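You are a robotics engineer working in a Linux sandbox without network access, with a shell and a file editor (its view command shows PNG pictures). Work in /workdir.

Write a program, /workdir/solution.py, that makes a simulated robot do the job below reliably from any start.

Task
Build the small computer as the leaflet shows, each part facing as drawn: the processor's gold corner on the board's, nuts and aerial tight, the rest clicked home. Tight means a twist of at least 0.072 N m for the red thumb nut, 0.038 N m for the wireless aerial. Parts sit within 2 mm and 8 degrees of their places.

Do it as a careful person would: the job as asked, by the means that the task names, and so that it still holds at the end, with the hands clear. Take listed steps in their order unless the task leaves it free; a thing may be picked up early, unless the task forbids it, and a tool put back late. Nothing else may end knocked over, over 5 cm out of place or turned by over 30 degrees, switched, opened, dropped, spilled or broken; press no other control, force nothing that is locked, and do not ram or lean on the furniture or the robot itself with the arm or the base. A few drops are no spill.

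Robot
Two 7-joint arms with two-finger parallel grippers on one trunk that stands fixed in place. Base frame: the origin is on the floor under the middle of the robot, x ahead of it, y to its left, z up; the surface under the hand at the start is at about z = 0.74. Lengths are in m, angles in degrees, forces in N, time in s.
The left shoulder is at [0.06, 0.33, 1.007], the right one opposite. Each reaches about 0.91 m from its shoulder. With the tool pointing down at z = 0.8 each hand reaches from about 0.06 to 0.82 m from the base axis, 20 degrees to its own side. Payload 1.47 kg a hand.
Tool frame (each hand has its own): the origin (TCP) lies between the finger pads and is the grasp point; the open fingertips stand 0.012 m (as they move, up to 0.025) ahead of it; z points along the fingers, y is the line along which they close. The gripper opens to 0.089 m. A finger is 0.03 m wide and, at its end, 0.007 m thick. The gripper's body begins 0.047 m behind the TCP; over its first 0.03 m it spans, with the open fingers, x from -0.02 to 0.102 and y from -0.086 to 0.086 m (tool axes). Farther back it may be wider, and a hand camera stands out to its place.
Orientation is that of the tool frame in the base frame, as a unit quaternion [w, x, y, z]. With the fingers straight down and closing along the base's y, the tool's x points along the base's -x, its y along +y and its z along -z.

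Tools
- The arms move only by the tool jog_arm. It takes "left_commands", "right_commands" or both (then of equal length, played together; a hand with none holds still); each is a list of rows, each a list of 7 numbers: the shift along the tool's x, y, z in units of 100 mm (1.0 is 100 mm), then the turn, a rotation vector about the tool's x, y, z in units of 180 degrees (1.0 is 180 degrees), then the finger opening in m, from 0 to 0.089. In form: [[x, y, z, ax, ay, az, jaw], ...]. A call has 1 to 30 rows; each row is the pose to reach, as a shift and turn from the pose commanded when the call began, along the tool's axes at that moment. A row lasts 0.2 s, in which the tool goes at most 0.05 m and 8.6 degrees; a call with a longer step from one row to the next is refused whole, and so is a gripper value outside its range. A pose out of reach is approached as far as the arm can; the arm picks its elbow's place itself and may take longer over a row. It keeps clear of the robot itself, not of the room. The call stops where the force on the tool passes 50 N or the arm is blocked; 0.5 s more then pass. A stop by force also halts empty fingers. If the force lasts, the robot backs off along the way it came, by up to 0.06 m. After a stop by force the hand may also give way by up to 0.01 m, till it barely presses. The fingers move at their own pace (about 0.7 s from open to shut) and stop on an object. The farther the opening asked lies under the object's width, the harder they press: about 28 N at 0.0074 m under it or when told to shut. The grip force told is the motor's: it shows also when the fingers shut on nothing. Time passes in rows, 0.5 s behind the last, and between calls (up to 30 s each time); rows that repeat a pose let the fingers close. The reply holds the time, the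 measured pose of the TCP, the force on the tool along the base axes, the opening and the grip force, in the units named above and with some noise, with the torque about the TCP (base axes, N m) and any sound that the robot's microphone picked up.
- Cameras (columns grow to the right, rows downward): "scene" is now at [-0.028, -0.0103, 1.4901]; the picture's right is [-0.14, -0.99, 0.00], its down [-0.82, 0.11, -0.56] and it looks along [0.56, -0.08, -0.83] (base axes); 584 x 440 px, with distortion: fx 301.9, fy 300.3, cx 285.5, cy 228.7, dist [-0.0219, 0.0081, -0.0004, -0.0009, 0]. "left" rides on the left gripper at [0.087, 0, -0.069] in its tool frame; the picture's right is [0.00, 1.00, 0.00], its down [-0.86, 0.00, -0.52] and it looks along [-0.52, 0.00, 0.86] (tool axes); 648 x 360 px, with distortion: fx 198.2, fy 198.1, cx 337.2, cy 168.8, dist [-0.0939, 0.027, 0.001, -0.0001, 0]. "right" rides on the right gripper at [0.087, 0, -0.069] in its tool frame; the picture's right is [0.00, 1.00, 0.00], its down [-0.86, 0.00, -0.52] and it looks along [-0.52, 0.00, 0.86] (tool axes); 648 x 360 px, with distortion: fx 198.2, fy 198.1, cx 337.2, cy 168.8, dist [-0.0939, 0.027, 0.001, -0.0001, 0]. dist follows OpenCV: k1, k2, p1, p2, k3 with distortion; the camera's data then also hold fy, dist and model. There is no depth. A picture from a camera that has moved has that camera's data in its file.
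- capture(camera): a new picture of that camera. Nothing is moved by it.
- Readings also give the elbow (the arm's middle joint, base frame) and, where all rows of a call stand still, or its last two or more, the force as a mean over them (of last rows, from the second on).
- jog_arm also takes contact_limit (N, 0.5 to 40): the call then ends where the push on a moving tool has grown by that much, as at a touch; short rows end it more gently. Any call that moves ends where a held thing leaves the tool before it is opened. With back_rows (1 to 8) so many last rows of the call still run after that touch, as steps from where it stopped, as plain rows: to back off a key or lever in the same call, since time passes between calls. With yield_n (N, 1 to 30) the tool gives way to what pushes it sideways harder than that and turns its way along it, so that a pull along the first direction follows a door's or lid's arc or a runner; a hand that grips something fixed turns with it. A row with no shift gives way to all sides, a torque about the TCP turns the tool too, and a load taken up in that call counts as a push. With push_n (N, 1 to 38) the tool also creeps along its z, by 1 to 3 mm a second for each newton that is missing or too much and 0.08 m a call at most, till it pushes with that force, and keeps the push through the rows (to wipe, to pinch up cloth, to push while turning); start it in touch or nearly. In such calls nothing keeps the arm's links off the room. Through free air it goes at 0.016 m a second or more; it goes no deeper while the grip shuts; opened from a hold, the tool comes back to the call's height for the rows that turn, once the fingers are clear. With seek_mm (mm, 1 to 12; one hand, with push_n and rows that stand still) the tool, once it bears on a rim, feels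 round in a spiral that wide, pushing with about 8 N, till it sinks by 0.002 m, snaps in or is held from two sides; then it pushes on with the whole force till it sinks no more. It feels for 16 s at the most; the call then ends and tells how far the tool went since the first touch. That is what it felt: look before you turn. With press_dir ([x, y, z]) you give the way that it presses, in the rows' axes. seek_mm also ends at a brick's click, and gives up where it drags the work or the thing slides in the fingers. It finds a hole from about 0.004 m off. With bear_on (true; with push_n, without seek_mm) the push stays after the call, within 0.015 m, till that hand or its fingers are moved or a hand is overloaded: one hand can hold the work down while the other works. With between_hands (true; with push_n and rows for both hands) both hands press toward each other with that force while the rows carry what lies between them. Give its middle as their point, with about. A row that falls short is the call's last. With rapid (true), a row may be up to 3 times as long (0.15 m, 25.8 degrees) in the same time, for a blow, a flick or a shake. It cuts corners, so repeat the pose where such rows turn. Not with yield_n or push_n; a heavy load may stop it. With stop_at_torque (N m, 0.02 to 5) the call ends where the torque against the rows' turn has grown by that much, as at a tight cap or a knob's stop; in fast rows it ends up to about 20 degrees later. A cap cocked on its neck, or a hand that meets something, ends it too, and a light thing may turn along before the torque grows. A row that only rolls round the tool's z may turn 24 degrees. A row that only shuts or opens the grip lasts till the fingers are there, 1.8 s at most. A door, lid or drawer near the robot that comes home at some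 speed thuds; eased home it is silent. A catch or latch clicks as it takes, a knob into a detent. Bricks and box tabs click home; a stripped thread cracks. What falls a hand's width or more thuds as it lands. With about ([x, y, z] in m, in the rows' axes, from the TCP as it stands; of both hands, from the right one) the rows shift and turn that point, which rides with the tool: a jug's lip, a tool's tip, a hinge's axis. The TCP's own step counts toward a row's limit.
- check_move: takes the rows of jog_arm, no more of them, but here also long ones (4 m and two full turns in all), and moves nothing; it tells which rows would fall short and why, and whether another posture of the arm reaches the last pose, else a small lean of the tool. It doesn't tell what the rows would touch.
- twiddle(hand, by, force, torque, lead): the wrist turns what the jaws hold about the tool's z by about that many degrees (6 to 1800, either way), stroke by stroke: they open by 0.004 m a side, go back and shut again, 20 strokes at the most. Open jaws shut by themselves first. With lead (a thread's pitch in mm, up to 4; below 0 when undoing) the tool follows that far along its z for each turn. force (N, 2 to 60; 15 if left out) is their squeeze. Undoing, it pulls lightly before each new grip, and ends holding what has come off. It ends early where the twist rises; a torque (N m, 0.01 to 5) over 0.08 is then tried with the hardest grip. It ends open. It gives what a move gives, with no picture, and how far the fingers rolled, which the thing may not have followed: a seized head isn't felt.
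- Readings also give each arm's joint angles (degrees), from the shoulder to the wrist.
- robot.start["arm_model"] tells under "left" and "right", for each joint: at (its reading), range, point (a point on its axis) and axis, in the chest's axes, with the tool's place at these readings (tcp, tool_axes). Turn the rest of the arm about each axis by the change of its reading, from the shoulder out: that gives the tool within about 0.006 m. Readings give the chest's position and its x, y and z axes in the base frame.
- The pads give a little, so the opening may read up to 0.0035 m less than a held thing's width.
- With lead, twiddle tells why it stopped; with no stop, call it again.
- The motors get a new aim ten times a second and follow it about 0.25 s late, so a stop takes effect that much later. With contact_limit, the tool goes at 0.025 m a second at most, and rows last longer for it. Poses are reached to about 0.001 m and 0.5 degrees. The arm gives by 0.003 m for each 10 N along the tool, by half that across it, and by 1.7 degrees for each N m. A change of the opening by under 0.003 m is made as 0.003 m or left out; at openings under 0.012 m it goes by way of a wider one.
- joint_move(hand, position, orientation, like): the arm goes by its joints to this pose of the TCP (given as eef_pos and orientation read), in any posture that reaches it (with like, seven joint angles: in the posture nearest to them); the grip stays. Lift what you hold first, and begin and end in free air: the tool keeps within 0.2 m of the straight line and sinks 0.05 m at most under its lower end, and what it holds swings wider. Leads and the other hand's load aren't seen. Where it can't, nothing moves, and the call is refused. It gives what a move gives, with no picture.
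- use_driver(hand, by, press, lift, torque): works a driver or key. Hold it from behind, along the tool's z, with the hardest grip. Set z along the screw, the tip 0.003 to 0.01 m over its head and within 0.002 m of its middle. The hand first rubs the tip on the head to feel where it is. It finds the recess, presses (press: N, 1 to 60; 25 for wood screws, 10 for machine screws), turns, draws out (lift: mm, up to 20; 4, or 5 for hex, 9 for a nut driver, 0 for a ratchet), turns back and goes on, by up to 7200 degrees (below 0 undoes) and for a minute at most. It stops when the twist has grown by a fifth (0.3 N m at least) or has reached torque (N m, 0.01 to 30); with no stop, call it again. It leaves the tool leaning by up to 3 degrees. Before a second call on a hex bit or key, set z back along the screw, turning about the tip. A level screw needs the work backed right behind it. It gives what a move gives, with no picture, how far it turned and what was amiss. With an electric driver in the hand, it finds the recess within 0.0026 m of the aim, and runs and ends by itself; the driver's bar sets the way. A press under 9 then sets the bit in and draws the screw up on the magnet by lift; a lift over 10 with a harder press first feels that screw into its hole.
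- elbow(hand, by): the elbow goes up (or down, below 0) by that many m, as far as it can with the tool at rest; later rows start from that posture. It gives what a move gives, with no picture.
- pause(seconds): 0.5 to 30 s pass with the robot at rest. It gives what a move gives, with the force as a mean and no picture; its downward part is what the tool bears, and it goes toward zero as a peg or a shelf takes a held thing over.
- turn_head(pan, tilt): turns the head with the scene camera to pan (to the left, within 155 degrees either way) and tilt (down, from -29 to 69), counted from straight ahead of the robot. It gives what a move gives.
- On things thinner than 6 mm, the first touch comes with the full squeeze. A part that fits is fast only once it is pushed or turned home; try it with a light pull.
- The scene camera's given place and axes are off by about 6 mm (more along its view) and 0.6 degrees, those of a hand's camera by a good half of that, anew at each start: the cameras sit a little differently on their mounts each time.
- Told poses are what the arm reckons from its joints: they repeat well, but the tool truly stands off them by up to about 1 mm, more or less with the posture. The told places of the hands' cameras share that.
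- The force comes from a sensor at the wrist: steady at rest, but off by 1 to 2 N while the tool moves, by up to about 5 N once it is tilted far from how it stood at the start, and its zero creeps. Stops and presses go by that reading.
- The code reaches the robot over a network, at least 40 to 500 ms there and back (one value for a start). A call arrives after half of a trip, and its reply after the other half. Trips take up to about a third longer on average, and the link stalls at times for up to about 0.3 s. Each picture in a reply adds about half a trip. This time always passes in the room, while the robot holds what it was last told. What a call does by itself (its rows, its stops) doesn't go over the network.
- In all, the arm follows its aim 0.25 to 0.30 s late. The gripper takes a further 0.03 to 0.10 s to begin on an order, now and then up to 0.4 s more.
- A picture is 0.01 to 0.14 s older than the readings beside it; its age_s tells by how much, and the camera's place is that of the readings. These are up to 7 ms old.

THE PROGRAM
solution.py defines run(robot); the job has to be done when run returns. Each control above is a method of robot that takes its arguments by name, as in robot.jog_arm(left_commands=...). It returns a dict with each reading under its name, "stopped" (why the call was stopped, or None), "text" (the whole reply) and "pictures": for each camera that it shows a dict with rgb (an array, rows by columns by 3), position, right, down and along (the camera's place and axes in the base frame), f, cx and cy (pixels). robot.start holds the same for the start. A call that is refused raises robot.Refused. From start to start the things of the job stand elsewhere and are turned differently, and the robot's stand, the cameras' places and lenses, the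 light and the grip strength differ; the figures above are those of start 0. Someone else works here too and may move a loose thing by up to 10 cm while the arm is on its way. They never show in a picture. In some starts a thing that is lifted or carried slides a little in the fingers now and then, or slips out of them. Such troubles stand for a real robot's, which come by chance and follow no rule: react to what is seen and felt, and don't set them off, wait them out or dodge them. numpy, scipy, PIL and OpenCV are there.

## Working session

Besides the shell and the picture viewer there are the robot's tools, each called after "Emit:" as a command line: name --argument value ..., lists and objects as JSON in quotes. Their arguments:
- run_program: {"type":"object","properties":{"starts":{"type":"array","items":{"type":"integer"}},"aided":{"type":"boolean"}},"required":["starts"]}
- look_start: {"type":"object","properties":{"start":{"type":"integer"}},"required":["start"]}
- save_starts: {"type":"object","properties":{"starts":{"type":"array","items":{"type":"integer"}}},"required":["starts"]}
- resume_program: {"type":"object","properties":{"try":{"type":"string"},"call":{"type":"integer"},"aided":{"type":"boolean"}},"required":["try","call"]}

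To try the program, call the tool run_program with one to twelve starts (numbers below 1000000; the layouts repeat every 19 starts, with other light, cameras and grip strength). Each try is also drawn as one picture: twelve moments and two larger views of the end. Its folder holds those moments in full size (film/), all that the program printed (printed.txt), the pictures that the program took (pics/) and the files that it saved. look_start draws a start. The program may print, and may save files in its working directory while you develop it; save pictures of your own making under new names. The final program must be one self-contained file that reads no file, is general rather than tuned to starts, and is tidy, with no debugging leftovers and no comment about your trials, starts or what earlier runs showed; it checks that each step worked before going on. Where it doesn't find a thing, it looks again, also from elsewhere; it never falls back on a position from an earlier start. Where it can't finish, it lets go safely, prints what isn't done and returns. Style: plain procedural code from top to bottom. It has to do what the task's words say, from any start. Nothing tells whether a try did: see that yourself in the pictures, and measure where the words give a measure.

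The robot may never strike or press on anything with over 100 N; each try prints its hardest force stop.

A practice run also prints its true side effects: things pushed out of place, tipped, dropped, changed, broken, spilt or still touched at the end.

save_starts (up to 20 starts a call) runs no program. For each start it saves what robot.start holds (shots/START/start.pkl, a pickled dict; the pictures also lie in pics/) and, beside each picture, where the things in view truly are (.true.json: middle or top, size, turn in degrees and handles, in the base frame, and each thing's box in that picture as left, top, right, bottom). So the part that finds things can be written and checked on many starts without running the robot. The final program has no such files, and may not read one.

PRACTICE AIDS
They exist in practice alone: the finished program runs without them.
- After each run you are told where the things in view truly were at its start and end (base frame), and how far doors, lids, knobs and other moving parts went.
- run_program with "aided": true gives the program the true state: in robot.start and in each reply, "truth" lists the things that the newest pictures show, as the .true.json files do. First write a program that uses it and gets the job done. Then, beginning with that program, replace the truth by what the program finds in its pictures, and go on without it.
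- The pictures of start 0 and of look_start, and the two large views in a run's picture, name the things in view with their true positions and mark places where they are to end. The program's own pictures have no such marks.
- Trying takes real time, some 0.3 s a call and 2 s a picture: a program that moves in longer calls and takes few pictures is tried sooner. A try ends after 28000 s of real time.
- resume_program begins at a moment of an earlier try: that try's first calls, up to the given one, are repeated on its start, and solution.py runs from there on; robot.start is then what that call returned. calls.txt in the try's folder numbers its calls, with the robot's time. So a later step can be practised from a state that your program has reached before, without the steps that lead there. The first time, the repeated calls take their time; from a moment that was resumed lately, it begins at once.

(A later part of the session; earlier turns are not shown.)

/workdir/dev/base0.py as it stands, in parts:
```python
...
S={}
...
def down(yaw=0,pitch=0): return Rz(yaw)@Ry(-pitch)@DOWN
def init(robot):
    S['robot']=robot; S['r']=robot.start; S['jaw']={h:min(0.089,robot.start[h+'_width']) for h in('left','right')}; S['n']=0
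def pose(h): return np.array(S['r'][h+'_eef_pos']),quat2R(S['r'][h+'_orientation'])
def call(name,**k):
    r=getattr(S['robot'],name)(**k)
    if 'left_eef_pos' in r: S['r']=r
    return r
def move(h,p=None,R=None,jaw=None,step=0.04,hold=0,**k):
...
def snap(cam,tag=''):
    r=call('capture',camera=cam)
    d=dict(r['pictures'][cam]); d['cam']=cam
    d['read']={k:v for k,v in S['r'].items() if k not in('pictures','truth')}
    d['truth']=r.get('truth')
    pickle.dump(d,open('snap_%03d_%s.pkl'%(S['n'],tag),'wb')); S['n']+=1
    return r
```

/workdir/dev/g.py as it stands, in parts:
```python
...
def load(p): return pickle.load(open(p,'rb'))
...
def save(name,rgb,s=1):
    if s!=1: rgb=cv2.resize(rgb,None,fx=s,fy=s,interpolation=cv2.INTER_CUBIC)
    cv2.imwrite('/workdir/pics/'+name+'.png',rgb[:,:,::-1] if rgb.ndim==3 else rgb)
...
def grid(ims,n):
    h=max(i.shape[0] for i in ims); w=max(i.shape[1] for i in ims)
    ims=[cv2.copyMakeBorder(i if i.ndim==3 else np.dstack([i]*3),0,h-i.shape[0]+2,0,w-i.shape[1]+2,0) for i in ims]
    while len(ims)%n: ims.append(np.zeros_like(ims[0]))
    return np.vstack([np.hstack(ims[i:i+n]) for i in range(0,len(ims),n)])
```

Emit:
run_program --starts '[3]' --aided true

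```text
start 3: the program ran to its end; ended at 68 s after 49 calls; force stops 0; side effects: none; picture: runs/005_start3/film.png
truly, at the start (base frame, m): open computer frame middle [0.397, -0.014, 0.757], turned -90.0 degrees; blue mainboard middle [0.432, 0.23, 0.781], turned -90.0 degrees; new processor middle [0.272, -0.205, 0.756], turned -90.0 degrees; black spacer middle [0.561, 0.177, 0.747], turned -7.0 degrees; black spacer middle [0.55, 0.265, 0.747], turned -28.0 degrees; black spacer middle [0.212, 0.322, 0.747], turned -24.0 degrees; black spacer middle [0.359, 0.326, 0.747], turned 170.0 degrees; red thumb nut middle [0.228, 0.139, 0.746], turned 35.0 degrees; red thumb nut middle [0.536, 0.09, 0.746], turned 162.0 degrees; red thumb nut middle [0.255, -0.001, 0.746], turned 160.0 degrees; red thumb nut middle [0.197, 0.095, 0.746], turned -98.0 degrees; short memory module middle [0.363, -0.235, 0.761], turned -90.0 degrees; short memory module middle [0.409, -0.235, 0.761], turned -90.0 degrees; finned heat sink middle [0.26, -0.366, 0.757], turned -69.0 degrees; small cooling fan middle [0.344, -0.505, 0.747], turned 76.0 degrees; yellow power module middle [0.475, -0.215, 0.764], turned -90.0 degrees
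truly, at the end (base frame, m): open computer frame middle [0.397, -0.014, 0.757], turned -90.0 degrees; blue mainboard middle [0.432, 0.23, 0.781], turned -90.0 degrees; new processor middle [0.272, -0.205, 0.756], turned -90.0 degrees; black spacer middle [0.561, 0.177, 0.747], turned -7.0 degrees; black spacer middle [0.55, 0.265, 0.747], turned -28.0 degrees; black spacer middle [0.212, 0.322, 0.747], turned -24.0 degrees; black spacer middle [0.359, 0.326, 0.747], turned 170.0 degrees; red thumb nut middle [0.228, 0.139, 0.746], turned 35.0 degrees; red thumb nut middle [0.536, 0.09, 0.746], turned 162.0 degrees; red thumb nut middle [0.255, -0.001, 0.746], turned 160.0 degrees; red thumb nut middle [0.197, 0.095, 0.746], turned -98.0 degrees; short memory module middle [0.363, -0.235, 0.761], turned -90.0 degrees; short memory module middle [0.409, -0.235, 0.761], turned -90.0 degrees; finned heat sink middle [0.26, -0.366, 0.757], turned -69.0 degrees; small cooling fan middle [0.344, -0.505, 0.747], turned 76.0 degrees; yellow power module middle [0.475, -0.215, 0.764], turned -90.0 degrees
board 0 -25 [0.482 0.23  0.868] 0.0696 [49.6, 69.3, -29.7, 21.3, 41.3, 107.9, -138.5] 4 6.5
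board -45 -10 [0.448 0.214 0.877] 0.0007 [74.2, 50.7, -39.5, 66.5, 41.4, 74.7, -101.0] 7 8.8
board -90 -10 [0.432 0.208 0.877] 0.001 [89.2, 46.5, -51.0, 83.6, 47.1, 62.6, -61.4] 9 11.1
board -135 -10 [0.416 0.214 0.877] 0.0006 [99.8, 50.6, -60.4, 86.5, 48.2, 60.4, -14.0] 11 13.4
board -180 -10 [0.41  0.23  0.877] 0.0006 [101.2, 60.7, -68.4, 76.3, 49.8, 70.4, 35.9] 13 15.8
board -225 0 [0.43  0.232 0.879] 0.0004 [86.8, 63.8, -65.1, 59.4, 54.8, 84.6, 79.9] 15 18.1
board -270 0 [0.432 0.232 0.879] 0.0005 [87.5, 65.9, -69.4, 59.1, 59.0, 86.3, 124.2] 17 20.4
board -270 25 [0.432 0.185 0.87 ] 0.0007 [103.3, 52.6, -71.0, 100.3, 80.8, 63.9, 95.0] 19 22.3
board -270 -25 [0.432 0.28  0.828] 0.035 [68.1, 78.1, -63.3, 20.8, 55.5, 98.4, 139.2] 21 24.7
board -315 25 [0.4   0.198 0.87 ] 0.0002 [121.1, 62.5, -79.4, 106.5, 78.6, 51.2, 149.9] 23 27.3
board -225 25 [0.464 0.198 0.87 ] 0.0007 [76.1, 59.5, -59.4, 67.7, 71.9, 88.2, 63.4] 25 30.9
frame -270 -25 [0.397 0.036 0.866] 0.0007 [109.3, 69.0, -85.2, 93.9, 45.5, 91.9, 108.4] 28 33.8
frame -270 20 [ 0.397 -0.085  0.887] 0.0003 [124.4, 46.1, -104.9, 139.4, 70.5, 71.8, 70.1] 30 36.1
frame -180 10 [ 0.431 -0.014  0.881] 0.0007 [100.3, 40.3, -75.6, 109.1, 44.3, 76.0, 7.8] 33 39.7
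frame -90 10 [0.397 0.02  0.881] 0.0006 [106.9, 29.7, -65.8, 112.0, 22.1, 64.1, -58.7] 36 43.2
frame 0 20 [ 0.34  -0.014  0.873] 0.0005 [125.5, -19.4, -70.3, 142.7, -53.0, 45.0, -86.5] 38 46.8
dock 0 -25 [ 0.41  -0.115  0.831] 0.0014 [140.8, -47.1, -105.3, 116.7, -30.8, 74.8, -126.5] 40 49.1
stud 0 10 [ 0.464 -0.09   0.855] 0.0007 [133.0, -29.4, -97.7, 131.2, -50.5, 46.9, -112.0] 42 51.2
holder 0 -25 [ 0.47  -0.3    0.901] 0.0018 [117.8, -45.3, -98.0, 108.1, -33.4, 92.9, -146.0] 45 54.9
holder 0 15 [ 0.355 -0.3    0.915] 0.001 [57.8, -65.0, -47.8, 163.0, -55.4, 66.6, -131.4] 47 57.2
holder -90 15 [ 0.42  -0.235  0.915] 0.0008 [66.1, -14.4, -41.9, 136.3, -25.4, 63.7, -51.3] 50 60.7
holder -180 15 [ 0.485 -0.3    0.915] 0.0006 [55.8, 11.2, -55.2, 115.7, 9.6, 73.2, -4.1] 53 64.2
holder -270 15 [ 0.42  -0.365  0.915] 0.0013 [37.5, -23.2, -48.5, 142.2, -3.0, 55.6, 83.7] 56 67.8
```

```bash
cd /workdir/dev; python3 -c "
from g import *
a=[load(p) for p in sorted(glob.glob('../runs/005_start3/snap*'))]
gm=lambda im:(255*(im/255.)**0.7).astype(np.uint8)
c=lambda d:gm(d['rgb'][::-1,::-1][60:,80:540].copy())
save('a',grid([c(a[i]) for i in [2,7,8,9]],2),2)
save('b',grid([c(a[i]) for i in [11,14,16,17]],2),2)
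save('c',grid([c(a[i]) for i in [19,20,21,22]],2),2)
"
```

```text
(no output)
```

View /workdir/pics/a.png

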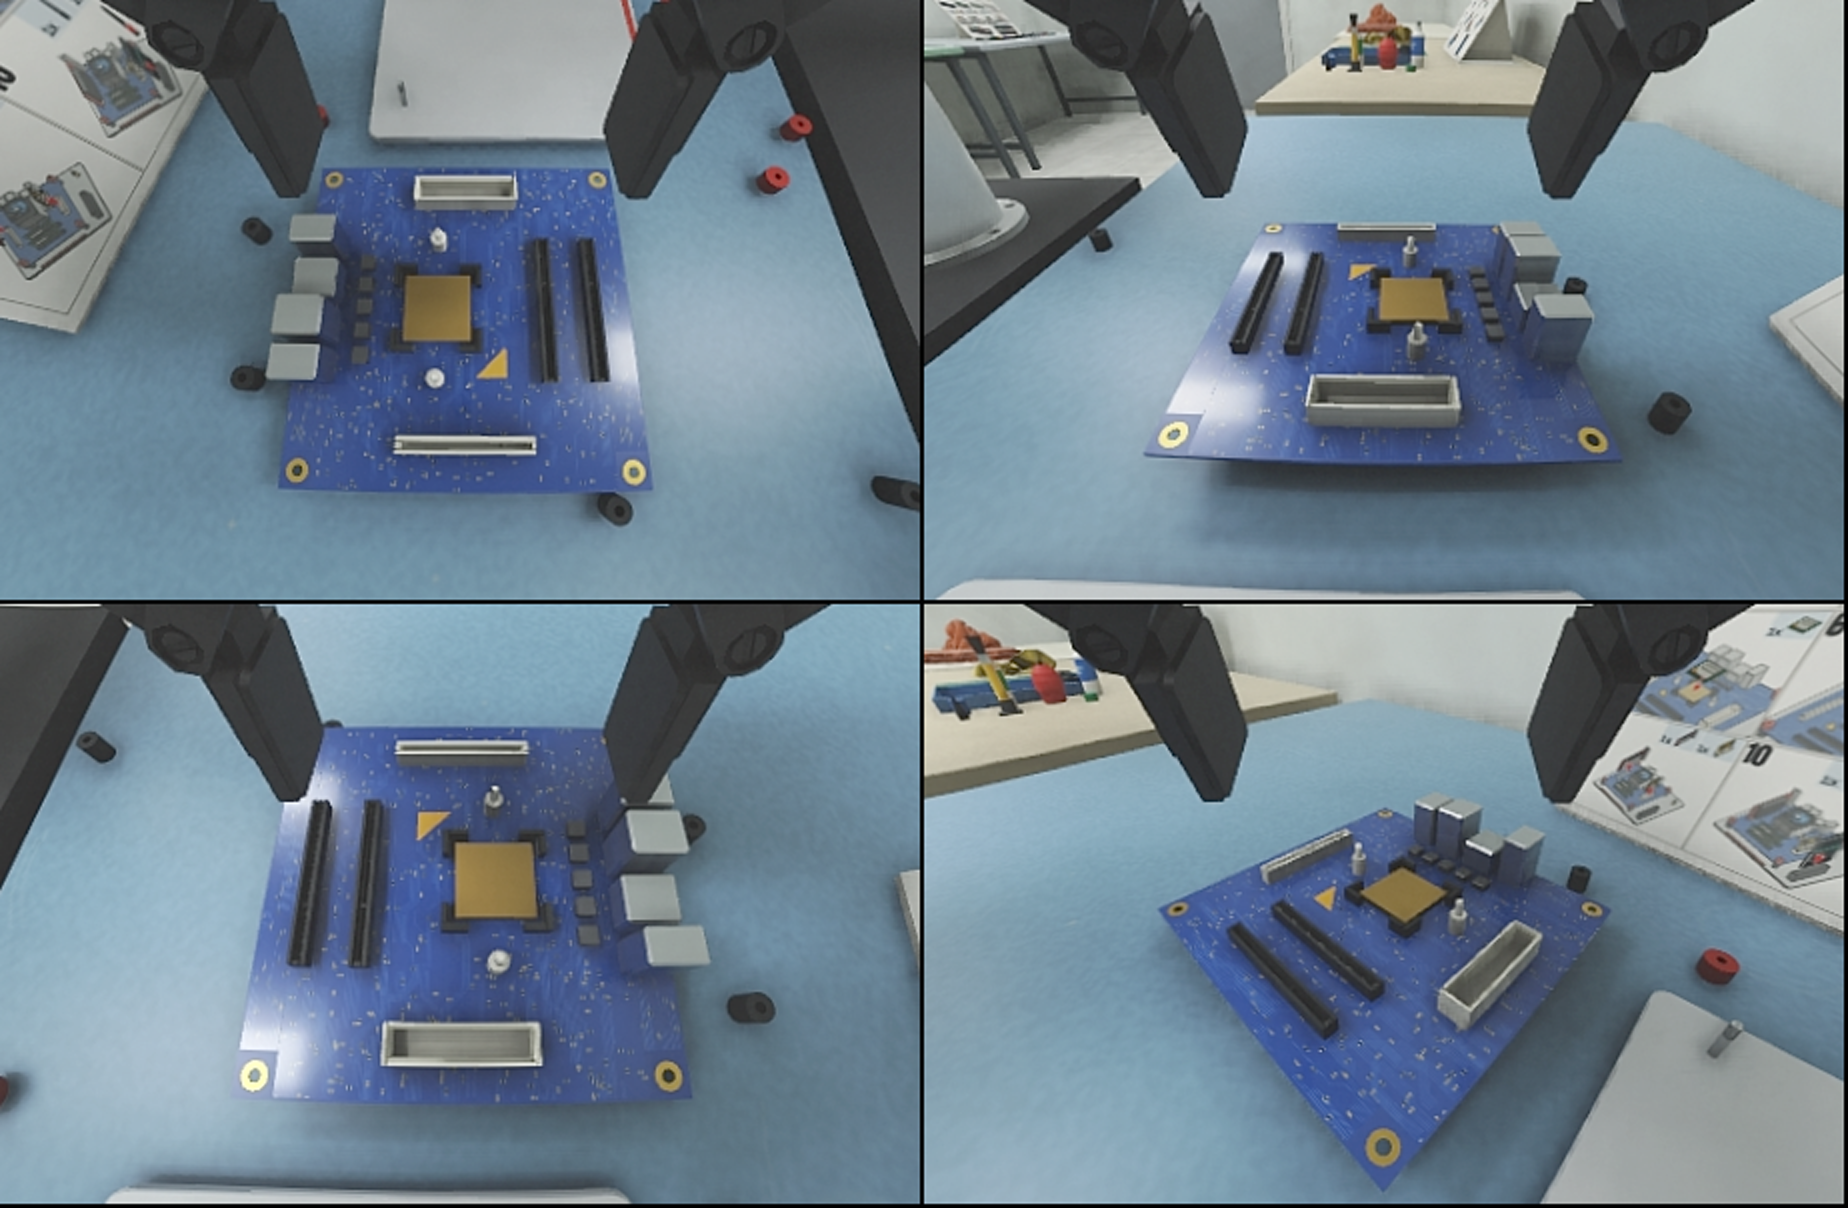

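View /workdir/pics/b.png

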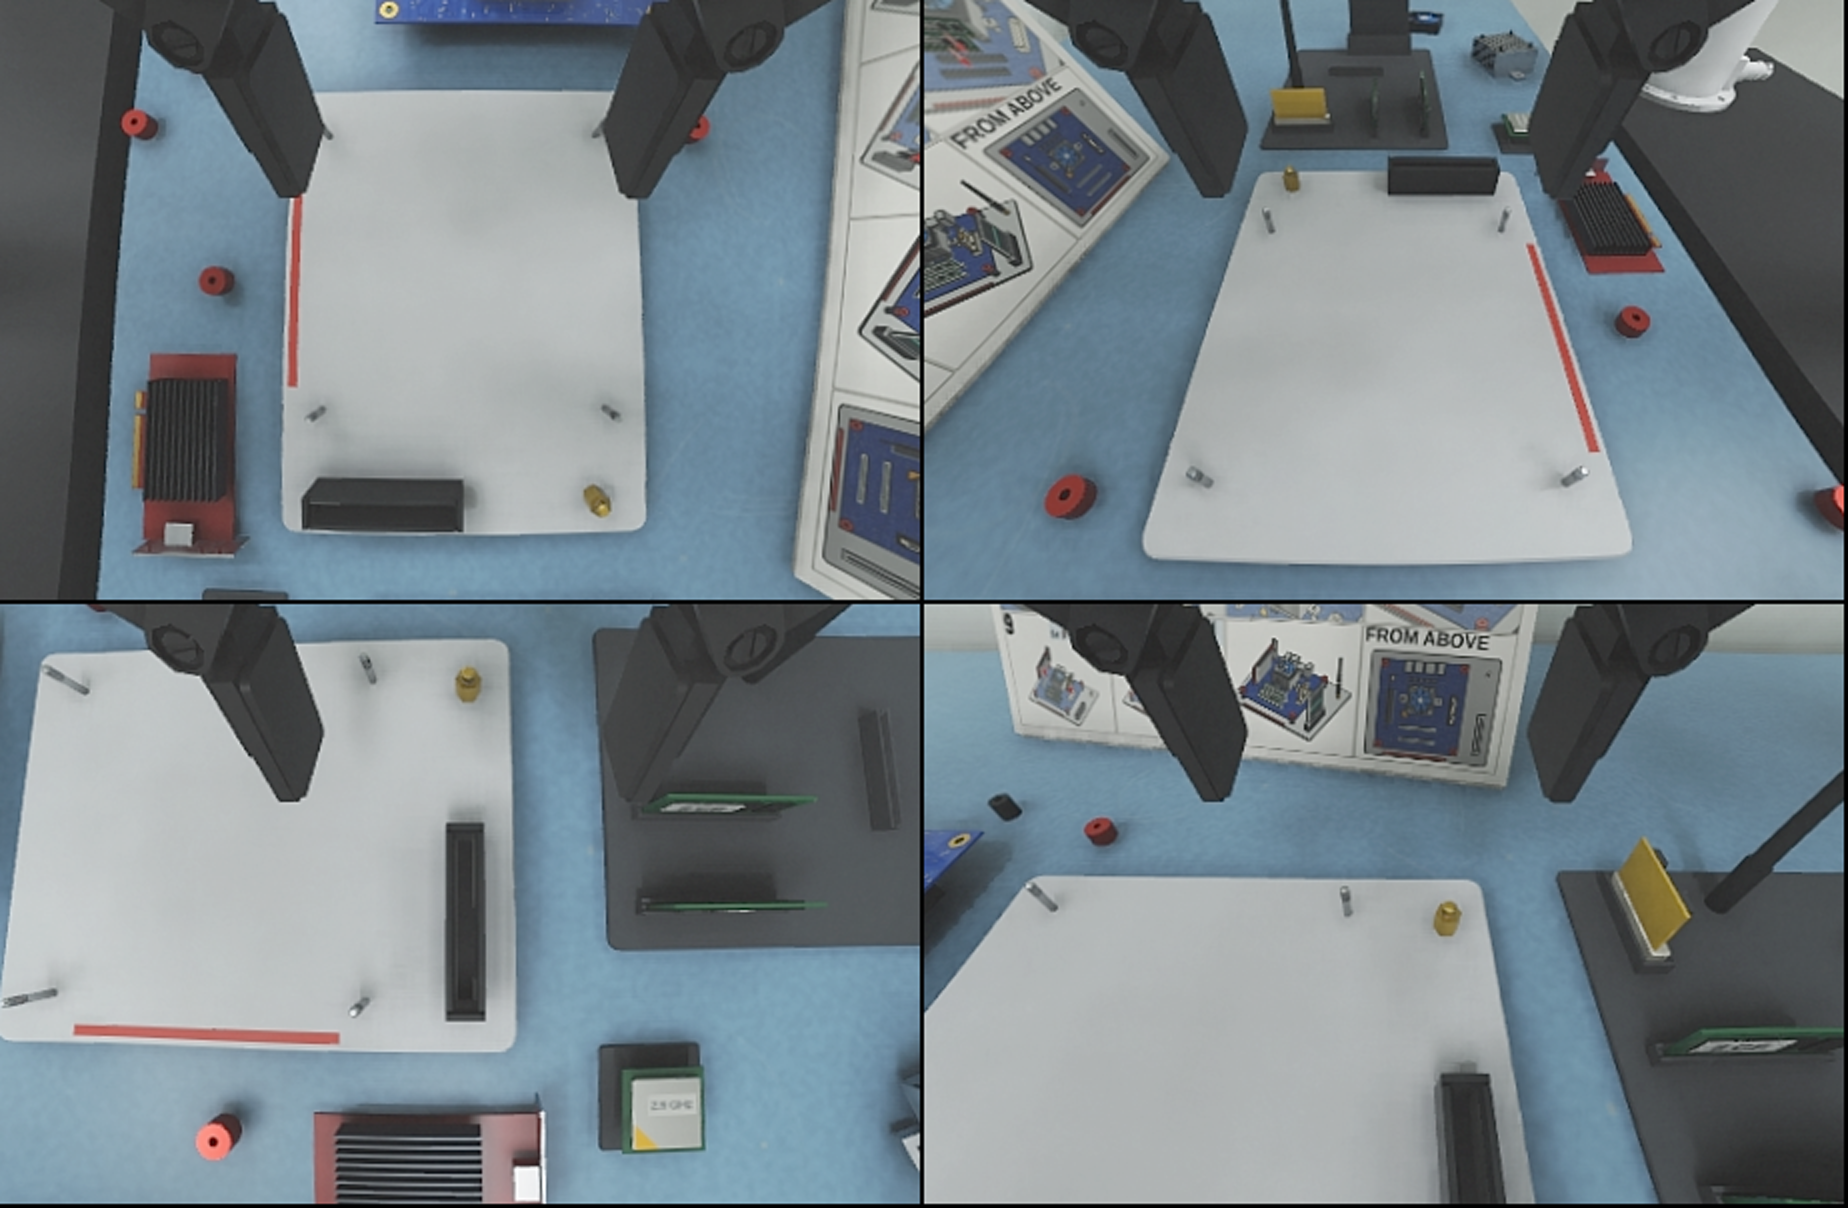

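View /workdir/pics/c.png

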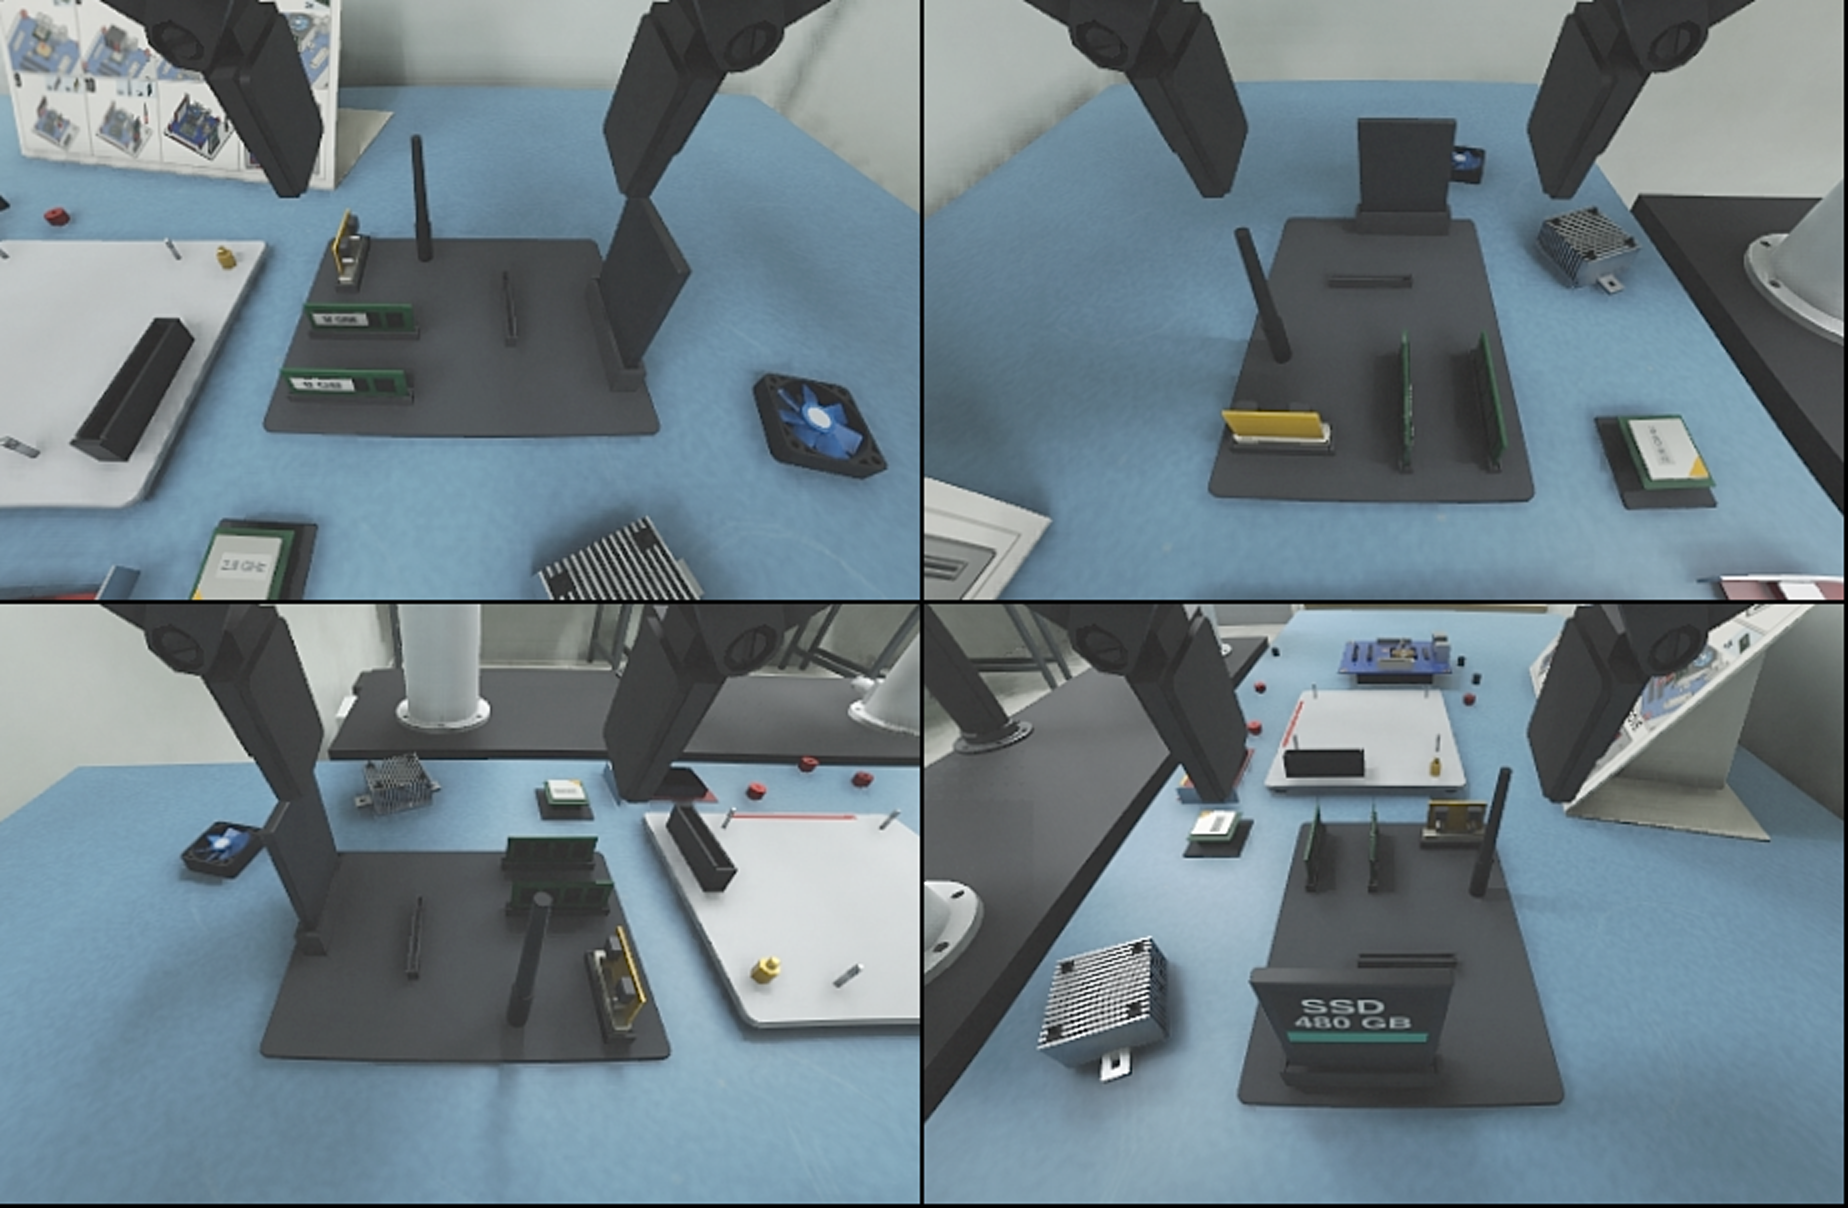

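```bash
cd /workdir; cat > dev/e4.py <<'E'
def run(robot):
    init(robot); h='right'
    C=list(pose(h))
    def go(p,R,hold=0,step=0.04,jaw=0.089,**k):
        p0,R0=C; p=np.array(p,float)
        d=R0.T@(p-p0); rv=Rot.from_matrix(R0.T@R).as_rotvec(degrees=True)
        n=max(1,int(np.ceil(max(np.linalg.norm(d)/step,np.linalg.norm(rv)/8.0))))
        rows=[list(d*10*i/n)+list(rv/180*i/n)+[jaw] for i in range(1,n+1)]; rows+=[rows[-1]]*hold
        r=call('jog_arm',right_commands=[[float(x) for x in q] for q in rows],**k); C[:]=[p,R]
        rep('go %.1f mm %.1f deg hold %d'%(np.linalg.norm(d)*1000,np.linalg.norm(rv),hold))
    def rep(t):
        p,R=pose(h); print(t,((p-C[0])*1000).round(1),Rot.from_matrix(R@C[1].T).as_rotvec(degrees=True).round(2),S['r']['time'],S['r']['stopped'],S['r']['right_width'])
    def wait(n=2):
        for i in range(n): call('pause',seconds=0.5); rep('   pause')
    for p,y in [([0.4,-0.1,0.9],0),([0.42,-0.05,0.86],-60),([0.38,0.0,0.85],-120)]:
        go(p,down(y)); wait()
        for d in [[0,0,0],[0,0,0],[0.2,0,0],[0.2,0,0],[0.2,0,0],[-0.5,0,0],[0,0.5,0],[0,1,0],[0,0,-2],[0,0,-5],[0,0,-10]]:
            go(C[0]+np.array(d)/1000,C[1]); wait(1)
        go(C[0]+[0,0,0.02],C[1],hold=3); wait(1)
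        go(C[0]-[0,0,0.02],C[1],step=0.002); wait(1)
    go(C[0],C[1],jaw=0.0); wait(1)
    go([0.38,0,0.79],C[1],jaw=0)
    go([0.38,0,0.765],C[1],jaw=0,step=0.001,contact_limit=3); print(S['r']['text']); wait(2); print(S['r']['text'])
    go(C[0]+[0,0,0.02],C[1],jaw=0); wait(1)
    print(robot.check_move(right_commands=[[0,0,-1,0,0,0.5,0.05],[0,5,-1,0,0,0.9,0.05]]))
E
cat dev/base0.py dev/e4.py > solution.py
```

```text
(no output)
```

Emit:
run_program --starts '[3]' --aided true

```text
start 3: the program ran to its end; ended at 113 s after 96 calls; force stops 0; side effects: none; picture: runs/006_start3/film.png
truly, at the start (base frame, m): open computer frame middle [0.397, -0.014, 0.757], turned -90.0 degrees; blue mainboard middle [0.432, 0.23, 0.781], turned -90.0 degrees; new processor middle [0.272, -0.205, 0.756], turned -90.0 degrees; black spacer middle [0.561, 0.177, 0.747], turned -7.0 degrees; black spacer middle [0.55, 0.265, 0.747], turned -28.0 degrees; black spacer middle [0.212, 0.322, 0.747], turned -24.0 degrees; black spacer middle [0.359, 0.326, 0.747], turned 170.0 degrees; red thumb nut middle [0.228, 0.139, 0.746], turned 35.0 degrees; red thumb nut middle [0.536, 0.09, 0.746], turned 162.0 degrees; red thumb nut middle [0.255, -0.001, 0.746], turned 160.0 degrees; red thumb nut middle [0.197, 0.095, 0.746], turned -98.0 degrees; short memory module middle [0.363, -0.235, 0.761], turned -90.0 degrees; short memory module middle [0.409, -0.235, 0.761], turned -90.0 degrees; finned heat sink middle [0.26, -0.366, 0.757], turned -69.0 degrees; small cooling fan middle [0.344, -0.505, 0.747], turned 76.0 degrees; yellow power module middle [0.475, -0.215, 0.764], turned -90.0 degrees
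truly, at the end (base frame, m): open computer frame middle [0.397, -0.014, 0.757], turned -90.0 degrees; blue mainboard middle [0.432, 0.23, 0.781], turned -90.0 degrees; new processor middle [0.272, -0.205, 0.756], turned -90.0 degrees; black spacer middle [0.561, 0.177, 0.747], turned -7.0 degrees; black spacer middle [0.55, 0.265, 0.747], turned -28.0 degrees; black spacer middle [0.212, 0.322, 0.747], turned -24.0 degrees; black spacer middle [0.359, 0.326, 0.747], turned 170.0 degrees; red thumb nut middle [0.228, 0.139, 0.746], turned 35.0 degrees; red thumb nut middle [0.536, 0.09, 0.746], turned 162.0 degrees; red thumb nut middle [0.255, -0.001, 0.746], turned 160.0 degrees; red thumb nut middle [0.197, 0.095, 0.746], turned -98.0 degrees; short memory module middle [0.363, -0.235, 0.761], turned -90.0 degrees; short memory module middle [0.409, -0.235, 0.761], turned -90.0 degrees; finned heat sink middle [0.26, -0.366, 0.757], turned -69.0 degrees; small cooling fan middle [0.344, -0.505, 0.747], turned 76.0 degrees; yellow power module middle [0.475, -0.215, 0.764], turned -90.0 degrees
o clear posture reaches the last pose from here; it does with the tool turned by [-6.0, -29.0, 0.0] degrees about the base axes)', 'truth': [{'name': 'open computer frame', 'centre': [0.397, -0.014, 0.757], 'size': [0.25, 0.2, 0.035], 'yaw': -90.0, 'tilt': 0, 'foot_top_z': [0.74, 0.775]}, {'name': 'blue mainboard', 'centre': [0.432, 0.23, 0.781], 'size': [0.17, 0.17, 0.032], 'yaw': -90.0, 'tilt': 0, 'foot_top_z': [0.765, 0.797]}, {'name': 'new processor', 'centre': [0.272, -0.205, 0.756], 'size': [0.038, 0.038, 0.005], 'yaw': -90.0, 'tilt': 0, 'foot_top_z': [0.754, 0.759]}, {'name': 'black spacer', 'centre': [0.561, 0.177, 0.747], 'size': [0.013, 0.013, 0.014], 'yaw': -7.0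, 'tilt': 0, 'foot_top_z': [0.74, 0.754]}, {'name': 'black spacer', 'centre': [0.55, 0.265, 0.747], 'size': [0.013, 0.013, 0.014], 'yaw': -28.0, 'tilt': 0, 'foot_top_z': [0.74, 0.754]}, {'name': 'black spacer', 'centre': [0.212, 0.322, 0.747], 'size': [0.013, 0.013, 0.014], 'yaw': -24.0, 'tilt': 0, 'foot_top_z': [0.74, 0.754]}, {'name': 'black spacer', 'centre': [0.359, 0.326, 0.747], 'size': [0.013, 0.013, 0.014], 'yaw': 170.0, 'tilt': 0, 'foot_top_z': [0.74, 0.754]}, {'name': 'red thumb nut', 'centre': [0.228, 0.139, 0.746], 'size': [0.016, 0.016, 0.013], 'yaw': 35.0, 'tilt': 0, 'foot_top_z': [0.74, 0.753]}, {'name': 'red thumb nut', 'centre': [0.536, 0.09, 0.746], 'size': [0.016, 0.016, 0.013], 'yaw': 162.0, 'tilt': 0, 'foot_top_z': [0.74, 0.753]}, {'name': 'red thumb nut', 'centre': [0.255, -0.001, 0.746], 'size': [0.016, 0.016, 0.013], 'yaw': 160.0, 'tilt': 0, 'foot_top_z': [0.74, 0.753]}, {'name': 'red thumb nut', 'centre': [0.197, 0.095, 0.746], 'size': [0.016, 0.016, 0.013], 'yaw': -98.0, 'tilt': 0, 'foot_top_z': [0.74, 0.753]}, {'name': 'short memory module', 'centre': [0.363, -0.235, 0.761], 'size': [0.068, 0.004, 0.03], 'yaw': -90.0, 'tilt': 0, 'foot_top_z': [0.746, 0.776]}, {'name': 'short memory module', 'centre': [0.409, -0.235, 0.761], 'size': [0.068, 0.004, 0.03], 'yaw': -90.0, 'tilt': 0, 'foot_top_z': [0.746, 0.776]}, {'name': 'finned heat sink', 'centre': [0.26, -0.366, 0.757], 'size': [0.084, 0.054, 0.035], 'yaw': -69.0, 'tilt': 0, 'foot_top_z': [0.74, 0.775]}, {'name': 'small cooling fan', 'centre': [0.344, -0.505, 0.747], 'size': [0.05, 0.05, 0.015], 'yaw': 76.0, 'tilt': 0, 'foot_top_z': [0.74, 0.755]}, {'name': 'yellow power module', 'centre': [0.475, -0.215, 0.764], 'size': [0.01, 0.05, 0.04], 'yaw': -90.0, 'tilt': 0, 'foot_top_z': [0.744, 0.784]}],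 'pictures': {}}
```

```bash
cd /workdir; grep -v '^left\|^chest\|^head' runs/006*/printed.txt | cut -c1-600
```

```text
go 167.4 mm 0.2 deg hold 0 [ 0.6 -0.3  0. ] [0. 0. 0.] 1.7 None 0.0888
   pause [-0.4 -0.3  0.1] [0.23 0.   0.  ] 2.8 None 0.0888
   pause [-0.4 -0.3  0.1] [0.23 0.   0.  ] 4.0 None 0.0888
go 0.0 mm 0.0 deg hold 0 [-0.4 -0.3  0.1] [0.23 0.   0.  ] 4.9 None 0.0888
   pause [-0.4 -0.3  0.1] [0.23 0.   0.  ] 6.0 None 0.0888
go 0.0 mm 0.0 deg hold 0 [-0.4 -0.3  0.1] [0.23 0.   0.  ] 6.9 None 0.0888
   pause [-0.4 -0.3  0.1] [0.23 0.   0.  ] 8.1 None 0.0888
go 0.2 mm 0.0 deg hold 0 [-0.6 -0.3  0.1] [0.23 0.   0.  ] 9.0 None 0.0888
   pause [-0.6 -0.3  0.1] [0.23 0.   0.  ] 10.1 None 0.0888
go 0.2 mm 0.0 deg hold 0 [-0.8 -0.3  0.1] [0.23 0.   0.  ] 11.0 None 0.0888
   pause [-0.8 -0.3  0.1] [0.23 0.   0.  ] 12.2 None 0.0888
go 0.2 mm 0.0 deg hold 0 [ 0.2 -0.3  0. ] [0.23 0.   0.  ] 13.1 None 0.0888
   pause [ 0.1 -0.4  0. ] [0.23 0.   0.  ] 14.2 None 0.0888
go 0.5 mm 0.0 deg hold 0 [-0.6 -0.5 -0.1] [0.23 0.   0.  ] 15.1 None 0.0888
   pause [-0.5 -0.5  0. ] [0.23 0.   0.  ] 16.3 None 0.0888
go 0.5 mm 0.0 deg hold 0 [-0.2  0.3  0.1] [0.23 0.   0.  ] 17.2 None 0.0888
   pause [-0.2  0.2  0.1] [0.23 0.   0.  ] 18.3 None 0.0888
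go 1.0 mm 0.0 deg hold 0 [-0.1  0.2  0.1] [0.23 0.   0.  ] 19.2 None 0.0888
   pause [-0.1  0.1  0.1] [0.23 0.   0.  ] 20.4 None 0.0888
go 2.0 mm 0.0 deg hold 0 [-0.3  0.1 -0.1] [0.23 0.   0.  ] 21.3 None 0.0888
   pause [-0.2  0.1  0. ] [0.23 0.   0.  ] 22.4 None 0.0888
go 5.0 mm 0.0 deg hold 0 [ 0.   0.2 -0.2] [ 0.23  0.   -0.11] 23.3 None 0.0888
   pause [-0.1  0.4  0. ] [0.23 0.   0.  ] 24.5 None 0.0888
go 10.0 mm 0.0 deg hold 0 [ 0.4 -0.6  0.5] [0.11 0.   0.  ] 25.4 None 0.0888
   pause [ 0.2 -0.5  0.6] [0.23 0.   0.  ] 26.5 None 0.0888
go 20.0 mm 0.0 deg hold 3 [ 0.  -0.4 -0.1] [0.23 0.   0.  ] 28.0 None 0.0888
   pause [ 0.1 -0.4  0. ] [0.23 0.   0.  ] 29.2 None 0.0888
go 20.0 mm 0.0 deg hold 0 [0.1 0.  0. ] [0.23 0.   0.  ] 32.0 None 0.0888
   pause [0.2 0.  0.2] [0.23 0.   0.  ] 33.2 None 0.0888
go 57.2 mm 60.0 deg hold 0 [ 0.3 -0.1  0. ] [-0.26  0.02 -0.16] 35.5 None 0.0888
   pause [ 0.  -0.3 -0.1] [-0.2   0.11 -0.  ] 36.6 None 0.0888
   pause [ 0.  -0.3 -0.1] [-0.2   0.11 -0.  ] 37.8 None 0.0888
go 0.0 mm 0.0 deg hold 0 [ 0.  -0.3 -0.1] [-0.2   0.11 -0.  ] 38.7 None 0.0888
   pause [ 0.  -0.3 -0.1] [-0.2   0.11 -0.  ] 39.9 None 0.0888
go 0.0 mm 0.0 deg hold 0 [ 0.  -0.3 -0.1] [-0.2   0.11 -0.  ] 40.8 None 0.0888
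   pause [ 0.  -0.3 -0.1] [-0.2   0.11 -0.  ] 41.9 None 0.0888
go 0.2 mm 0.0 deg hold 0 [-0.2 -0.3 -0.1] [-0.2   0.11 -0.  ] 42.8 None 0.0888
   pause [-0.2 -0.3 -0.1] [-0.2   0.11 -0.  ] 43.9 None 0.0888
go 0.2 mm 0.0 deg hold 0 [-0.4 -0.3 -0.1] [-0.2   0.11 -0.  ] 44.8 None 0.0888
   pause [-0.4 -0.3 -0.1] [-0.2   0.11 -0.  ] 46.0 None 0.0888
go 0.2 mm 0.0 deg hold 0 [-0.6 -0.3 -0.1] [-0.2   0.11 -0.  ] 46.9 None 0.0888
   pause [-0.6 -0.3 -0.1] [-0.2   0.11 -0.  ] 48.0 None 0.0888
go 0.5 mm 0.0 deg hold 0 [-0.1 -0.3 -0.1] [-0.2   0.11 -0.  ] 48.9 None 0.0888
   pause [-0.1 -0.3 -0.1] [-0.2   0.11 -0.  ] 50.1 None 0.0888
go 0.5 mm 0.0 deg hold 0 [ 0.1  0.2 -0.2] [-0.2   0.11 -0.  ] 51.0 None 0.0888
   pause [ 0.1  0.1 -0.3] [-0.2   0.11 -0.  ] 52.1 None 0.0888
go 1.0 mm 0.0 deg hold 0 [ 0.1  0.2 -0.2] [-0.2   0.11 -0.  ] 53.0 None 0.0888
   pause [ 0.1  0.1 -0.3] [-0.2   0.11 -0.  ] 54.2 None 0.0888
go 2.0 mm 0.0 deg hold 0 [ 0.3  0.2 -0.2] [-0.2   0.11 -0.  ] 55.1 None 0.0888
   pause [ 0.3  0.3 -0.1] [-0.2   0.11 -0.  ] 56.2 None 0.0888
go 5.0 mm 0.0 deg hold 0 [ 0.2  0.2 -0.3] [-0.3   0.17 -0.  ] 57.1 None 0.0888
   pause [ 0.2  0.4 -0.1] [-0.2   0.11 -0.  ] 58.2 None 0.0888
go 10.0 mm 0.0 deg hold 0 [ 0.3 -0.6 -0.4] [-0.26  0.02 -0.  ] 59.1 None 0.0888
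   pause [ 0.3 -0.4 -0.1] [-0.2   0.11 -0.  ] 60.3 None 0.0888
go 20.0 mm 0.0 deg hold 3 [ 0.4  0.1 -0.1] [-0.06 -0.1  -0.  ] 61.8 None 0.0888
   pause [ 0.4  0.  -0.2] [-0.06 -0.1  -0.  ] 63.0 None 0.0888
go 20.0 mm 0.0 deg hold 0 [ 0.2  0.2 -0.3] [-0.1   0.06 -0.  ] 65.9 None 0.0888
   pause [ 0.3  0.3 -0.1] [-0.06 -0.1  -0.  ] 67.0 None 0.0888
go 63.3 mm 60.0 deg hold 0 [0.1 0.4 0.3] [0.1  0.06 0.  ] 69.3 None 0.0888
   pause [0.  0.4 0.2] [0.04 0.16 0.16] 70.5 None 0.0888
   pause [0.  0.4 0.2] [0.1  0.06 0.16] 71.6 None 0.0888
go 0.0 mm 0.0 deg hold 0 [0.  0.4 0.2] [0.04 0.16 0.16] 72.5 None 0.0888
   pause [0.  0.4 0.2] [0.04 0.16 0.16] 73.7 None 0.0888
go 0.0 mm 0.0 deg hold 0 [0.  0.4 0.2] [0.04 0.16 0.16] 74.5 None 0.0888
   pause [0.  0.4 0.2] [0.1  0.06 0.16] 75.7 None 0.0888
go 0.2 mm 0.0 deg hold 0 [-0.2  0.4  0.2] [0.04 0.16 0.16] 76.6 None 0.0888
   pause [-0.2  0.4  0.2] [0.1  0.06 0.16] 77.7 None 0.0888
go 0.2 mm 0.0 deg hold 0 [-0.4  0.4  0.2] [0.04 0.16 0.16] 78.6 None 0.0888
   pause [-0.4  0.4  0.2] [0.1  0.06 0.16] 79.8 None 0.0888
go 0.2 mm 0.0 deg hold 0 [-0.6  0.4  0.2] [0.04 0.16 0.16] 80.7 None 0.0888
   pause [-0.6  0.4  0.2] [0.1  0.06 0.16] 81.8 None 0.0888
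go 0.5 mm 0.0 deg hold 0 [-0.1  0.4  0.2] [0.1  0.06 0.16] 82.7 None 0.0888
   pause [-0.1  0.4  0.2] [0.1  0.06 0.16] 83.9 None 0.0888
go 0.5 mm 0.0 deg hold 0 [-0.1 -0.1  0.2] [0.1  0.06 0.16] 84.8 None 0.0888
   pause [-0.1 -0.1  0.2] [0.1  0.06 0.16] 85.9 None 0.0888
go 1.0 mm 0.0 deg hold 0 [ 0.   0.1 -0.1] [0.14 0.21 0.1 ] 86.8 None 0.0888
   pause [0.1 0.1 0. ] [0.14 0.21 0.26] 88.0 None 0.0888
go 2.0 mm 0.0 deg hold 0 [ 0.2 -0.2  0. ] [0.1  0.06 0.1 ] 88.8 None 0.0888
   pause [ 0.2 -0.2  0.1] [0.04 0.16 0.16] 90.0 None 0.0888
go 5.0 mm 0.0 deg hold 0 [ 0.2 -0.1  0.5] [0.04 0.16 0.16] 90.9 None 0.0888
   pause [0.1 0.  0.5] [0.1  0.06 0.16] 92.0 None 0.0888
go 10.0 mm 0.0 deg hold 0 [ 0.1 -0.6 -0.4] [0.04 0.16 0.1 ] 92.9 None 0.0888
   pause [-0.1 -0.5 -0.2] [0.04 0.16 0.1 ] 94.1 None 0.0888
go 20.0 mm 0.0 deg hold 3 [-0.2 -0.7 -0.5] [0.04 0.16 0.16] 95.6 None 0.0888
   pause [-0.2 -0.7 -0.5] [0.04 0.16 0.1 ] 96.8 None 0.0888
go 20.0 mm 0.0 deg hold 0 [-0.6 -0.3 -0.2] [0.1  0.06 0.16] 99.7 None 0.0888
   pause [-0.6 -0.3 -0.1] [0.1  0.06 0.16] 100.8 None 0.0888
go 0.0 mm 0.0 deg hold 0 [-0.6 -0.3 -0.1] [0.1  0.06 0.16] 102.3 None 0.0
   pause [-0.6 -0.3 -0.1] [0.1  0.06 0.16] 103.5 None 0.0
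go 43.0 mm 0.0 deg hold 0 [ 0.1 -0.3 -0.5] [0.1  0.06 0.1 ] 104.7 None 0.0
go 25.0 mm 0.0 deg hold 0 [-0.6  0.3 12. ] [0.1  0.06 0.1 ] 108.5 stopped in row 16 (right hand): the force on the tool changed by as much as was asked; the commanded pose now lies on the row's line, as far along as the tool got 0.0
time: 108.5
right_eef_pos: [0.3794, 0.0003, 0.777]
right_orientation: [-0.001, 0.866, 0.501, 0.0]
right_force: [-0.7, -0.8, 2.4]
right_wrist_torque: [0.03, 0.01, 0.02]
right_width: 0.0
right_grasp_force: 22.1
right_joint angles: [97.4, 27.2, -51.1, 129.0, 35.1, 38.5, -39.3]
right_elbow: [0.079, -0.163, 1.2519]
right joints allow a turn about the tool's z of: [230.0, -160.0]
stopped in row 16 (right hand): the force on the tool changed by as much as was asked; the commanded pose now lies on the row's line, as far along as the tool got
   pause [-0.5  0.4 12. ] [0.1  0.06 0.1 ] 109.7 None 0.0
   pause [-0.5  0.3 12. ] [0.1  0.06 0.1 ] 110.8 None 0.0
time: 110.8
right_eef_pos: [0.3795, 0.0003, 0.777]
right_orientation: [-0.001, 0.866, 0.501, 0.0]
right_force: [0.1, -0.1, 0.1]
right_mean force: [-0.05, -0.19, 0.44]
right_wrist_torque: [0.02, 0.02, 0.01]
right_width: 0.0
right_grasp_force: 22.2
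right_joint angles: [97.4, 27.2, -51.1, 129.0, 35.1, 38.5, -39.3]
right_elbow: [0.079, -0.163, 1.2519]
go 20.0 mm 0.0 deg hold 0 [ 0.1 -0.1 11.6] [0.2  0.11 0.26] 111.7 None 0.0
   pause [ 0.1 -0.1 11.6] [0.1  0.06 0.1 ] 112.8 None 0.0
{'stopped': None, 'text': 'right hand would fall short: row 2 (row 2: the arm is stretched; short by 0.061 m and 8.0 degrees; no clear posture reaches the last pose from here; it does with the tool turned by [-6.0, -29.0, 0.0] degrees about the base axes)', 'right hand would fall short': 'row 2 (row 2: the arm is stretched; short by 0.061 m and 8.0 degrees; no clear posture reaches the last pose from here; it does with the tool turned by [-6.0, -29.0, 0.0] degrees about the base axes)', 'truth': [{'name': 'open computer frame', 'centre': [0.397, -0.014, 0.757], 'size': [0.25, 0.2, 0.035], 'yaw
```

```bash
cd /workdir
cat > dev/e5.py <<'E'
CAMP=np.array([0.087,0,-0.069])
def view(h,c,yaw,pitch,dist,tag,ang=38):
    R=down(yaw,pitch); a=np.array([-np.sin(np.radians(ang)),0,np.cos(np.radians(ang))])
    p=np.array(c)-R@(CAMP+a*dist)
    p0,R0=pose(h)
    if np.linalg.norm(p-p0)>0.07:
        move(h,[p0[0],p0[1],0.93]); move(h,[p[0],p[1],0.93],R)
    r=move(h,p,R,hold=2); e=np.linalg.norm(r[h+'_eef_pos']-p)
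    print(tag,yaw,pitch,p.round(3),round(e,4))
    snap(h,tag)
def run(robot):
    init(robot); S['t0']=time.time()
    r=move('left',[0.25,0.55,1.05])
    for yaw,pi,d in [(0,-30,0.15),(0,0,0.14),(-90,15,0.14),(-180,15,0.14),(-270,15,0.14)]:
        view('right',[0.272,-0.205,0.757],yaw,pi,d,'cpu')
    for yaw,pi,d in [(-250,-30,0.16),(-250,15,0.16),(-160,15,0.16),(-70,15,0.16),(0,0,0.16)]:
        view('right',[0.26,-0.366,0.765],yaw,pi,d,'sink')
    for yaw,pi,d in [(-10,-30,0.15),(-10,10,0.15)]:
        view('right',[0.344,-0.525,0.75],yaw,pi,d,'fan')
    for yaw,pi,d in [(0,-30,0.16),(0,15,0.16),(-90,15,0.16),(-180,15,0.16),(-270,15,0.16)]:
        view('right',[0.25,-0.095,0.75],yaw,pi,d,'gpu')
    for yaw,pi,d in [(-270,-30,0.125),(-270,20,0.125),(-180,0,0.125),(-90,0,0.125)]:
        view('right',[0.255,0.0,0.75],yaw,pi,d,'nut')
    for yaw,pi,d in [(-90,-30,0.125),(-90,20,0.125),(-180,20,0.125),(-270,20,0.125)]:
        view('right',[0.32,0.088,0.77],yaw,pi,d,'stud')
    for yaw,pi,d in [(-180,-30,0.14),(-180,10,0.14),(-90,20,0.14),(0,20,0.14)]:
        view('right',[0.363,-0.235,0.77],yaw,pi,d,'ram')
    for yaw,pi,d in [(0,20,0.14),(-90,20,0.135)]:
        view('right',[0.47,-0.115,0.76],yaw,pi,d,'post')
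    for yaw,pi,d in [(-90,20,0.15)]:
        view('right',[0.475,-0.215,0.775],yaw,pi,d,'power')
    for yaw,pi,d in [(-90,-30,0.14),(-180,-30,0.14)]:
        view('right',[0.355,-0.115,0.775],yaw,pi,d,'dock')
    for c in [[0.385,0.23,0.775],[0.445,0.23,0.775],[0.432,0.165,0.78],[0.432,0.29,0.775]]:
        for yaw,pi,d in [(-90,-30,0.135),(-180,-20,0.15)]:
            view('right',c,yaw,pi,d,'board')
    move('right',[0.42,0.1,0.95],down(-180)); move('right',[0.42,-0.05,1.05],down(-270,55))
    for yaw in [0,90]:
        for j in [0.089,0.04,0.012]:
            move('left',[0.42,0.12,0.93],down(yaw),jaw=j,hold=5); snap('right','grip')
    move('left',[0.25,0.55,1.05])
    move('right',[0.40,0.0,0.80],down(-270))
    for j in [0.089,0.07,0.05,0.035,0.02,0.012,0.0]:
        move('right',jaw=j,hold=5); snap('right','jaw')
E
cat dev/base0.py dev/e5.py > solution.py
```

```text
(no output)
```

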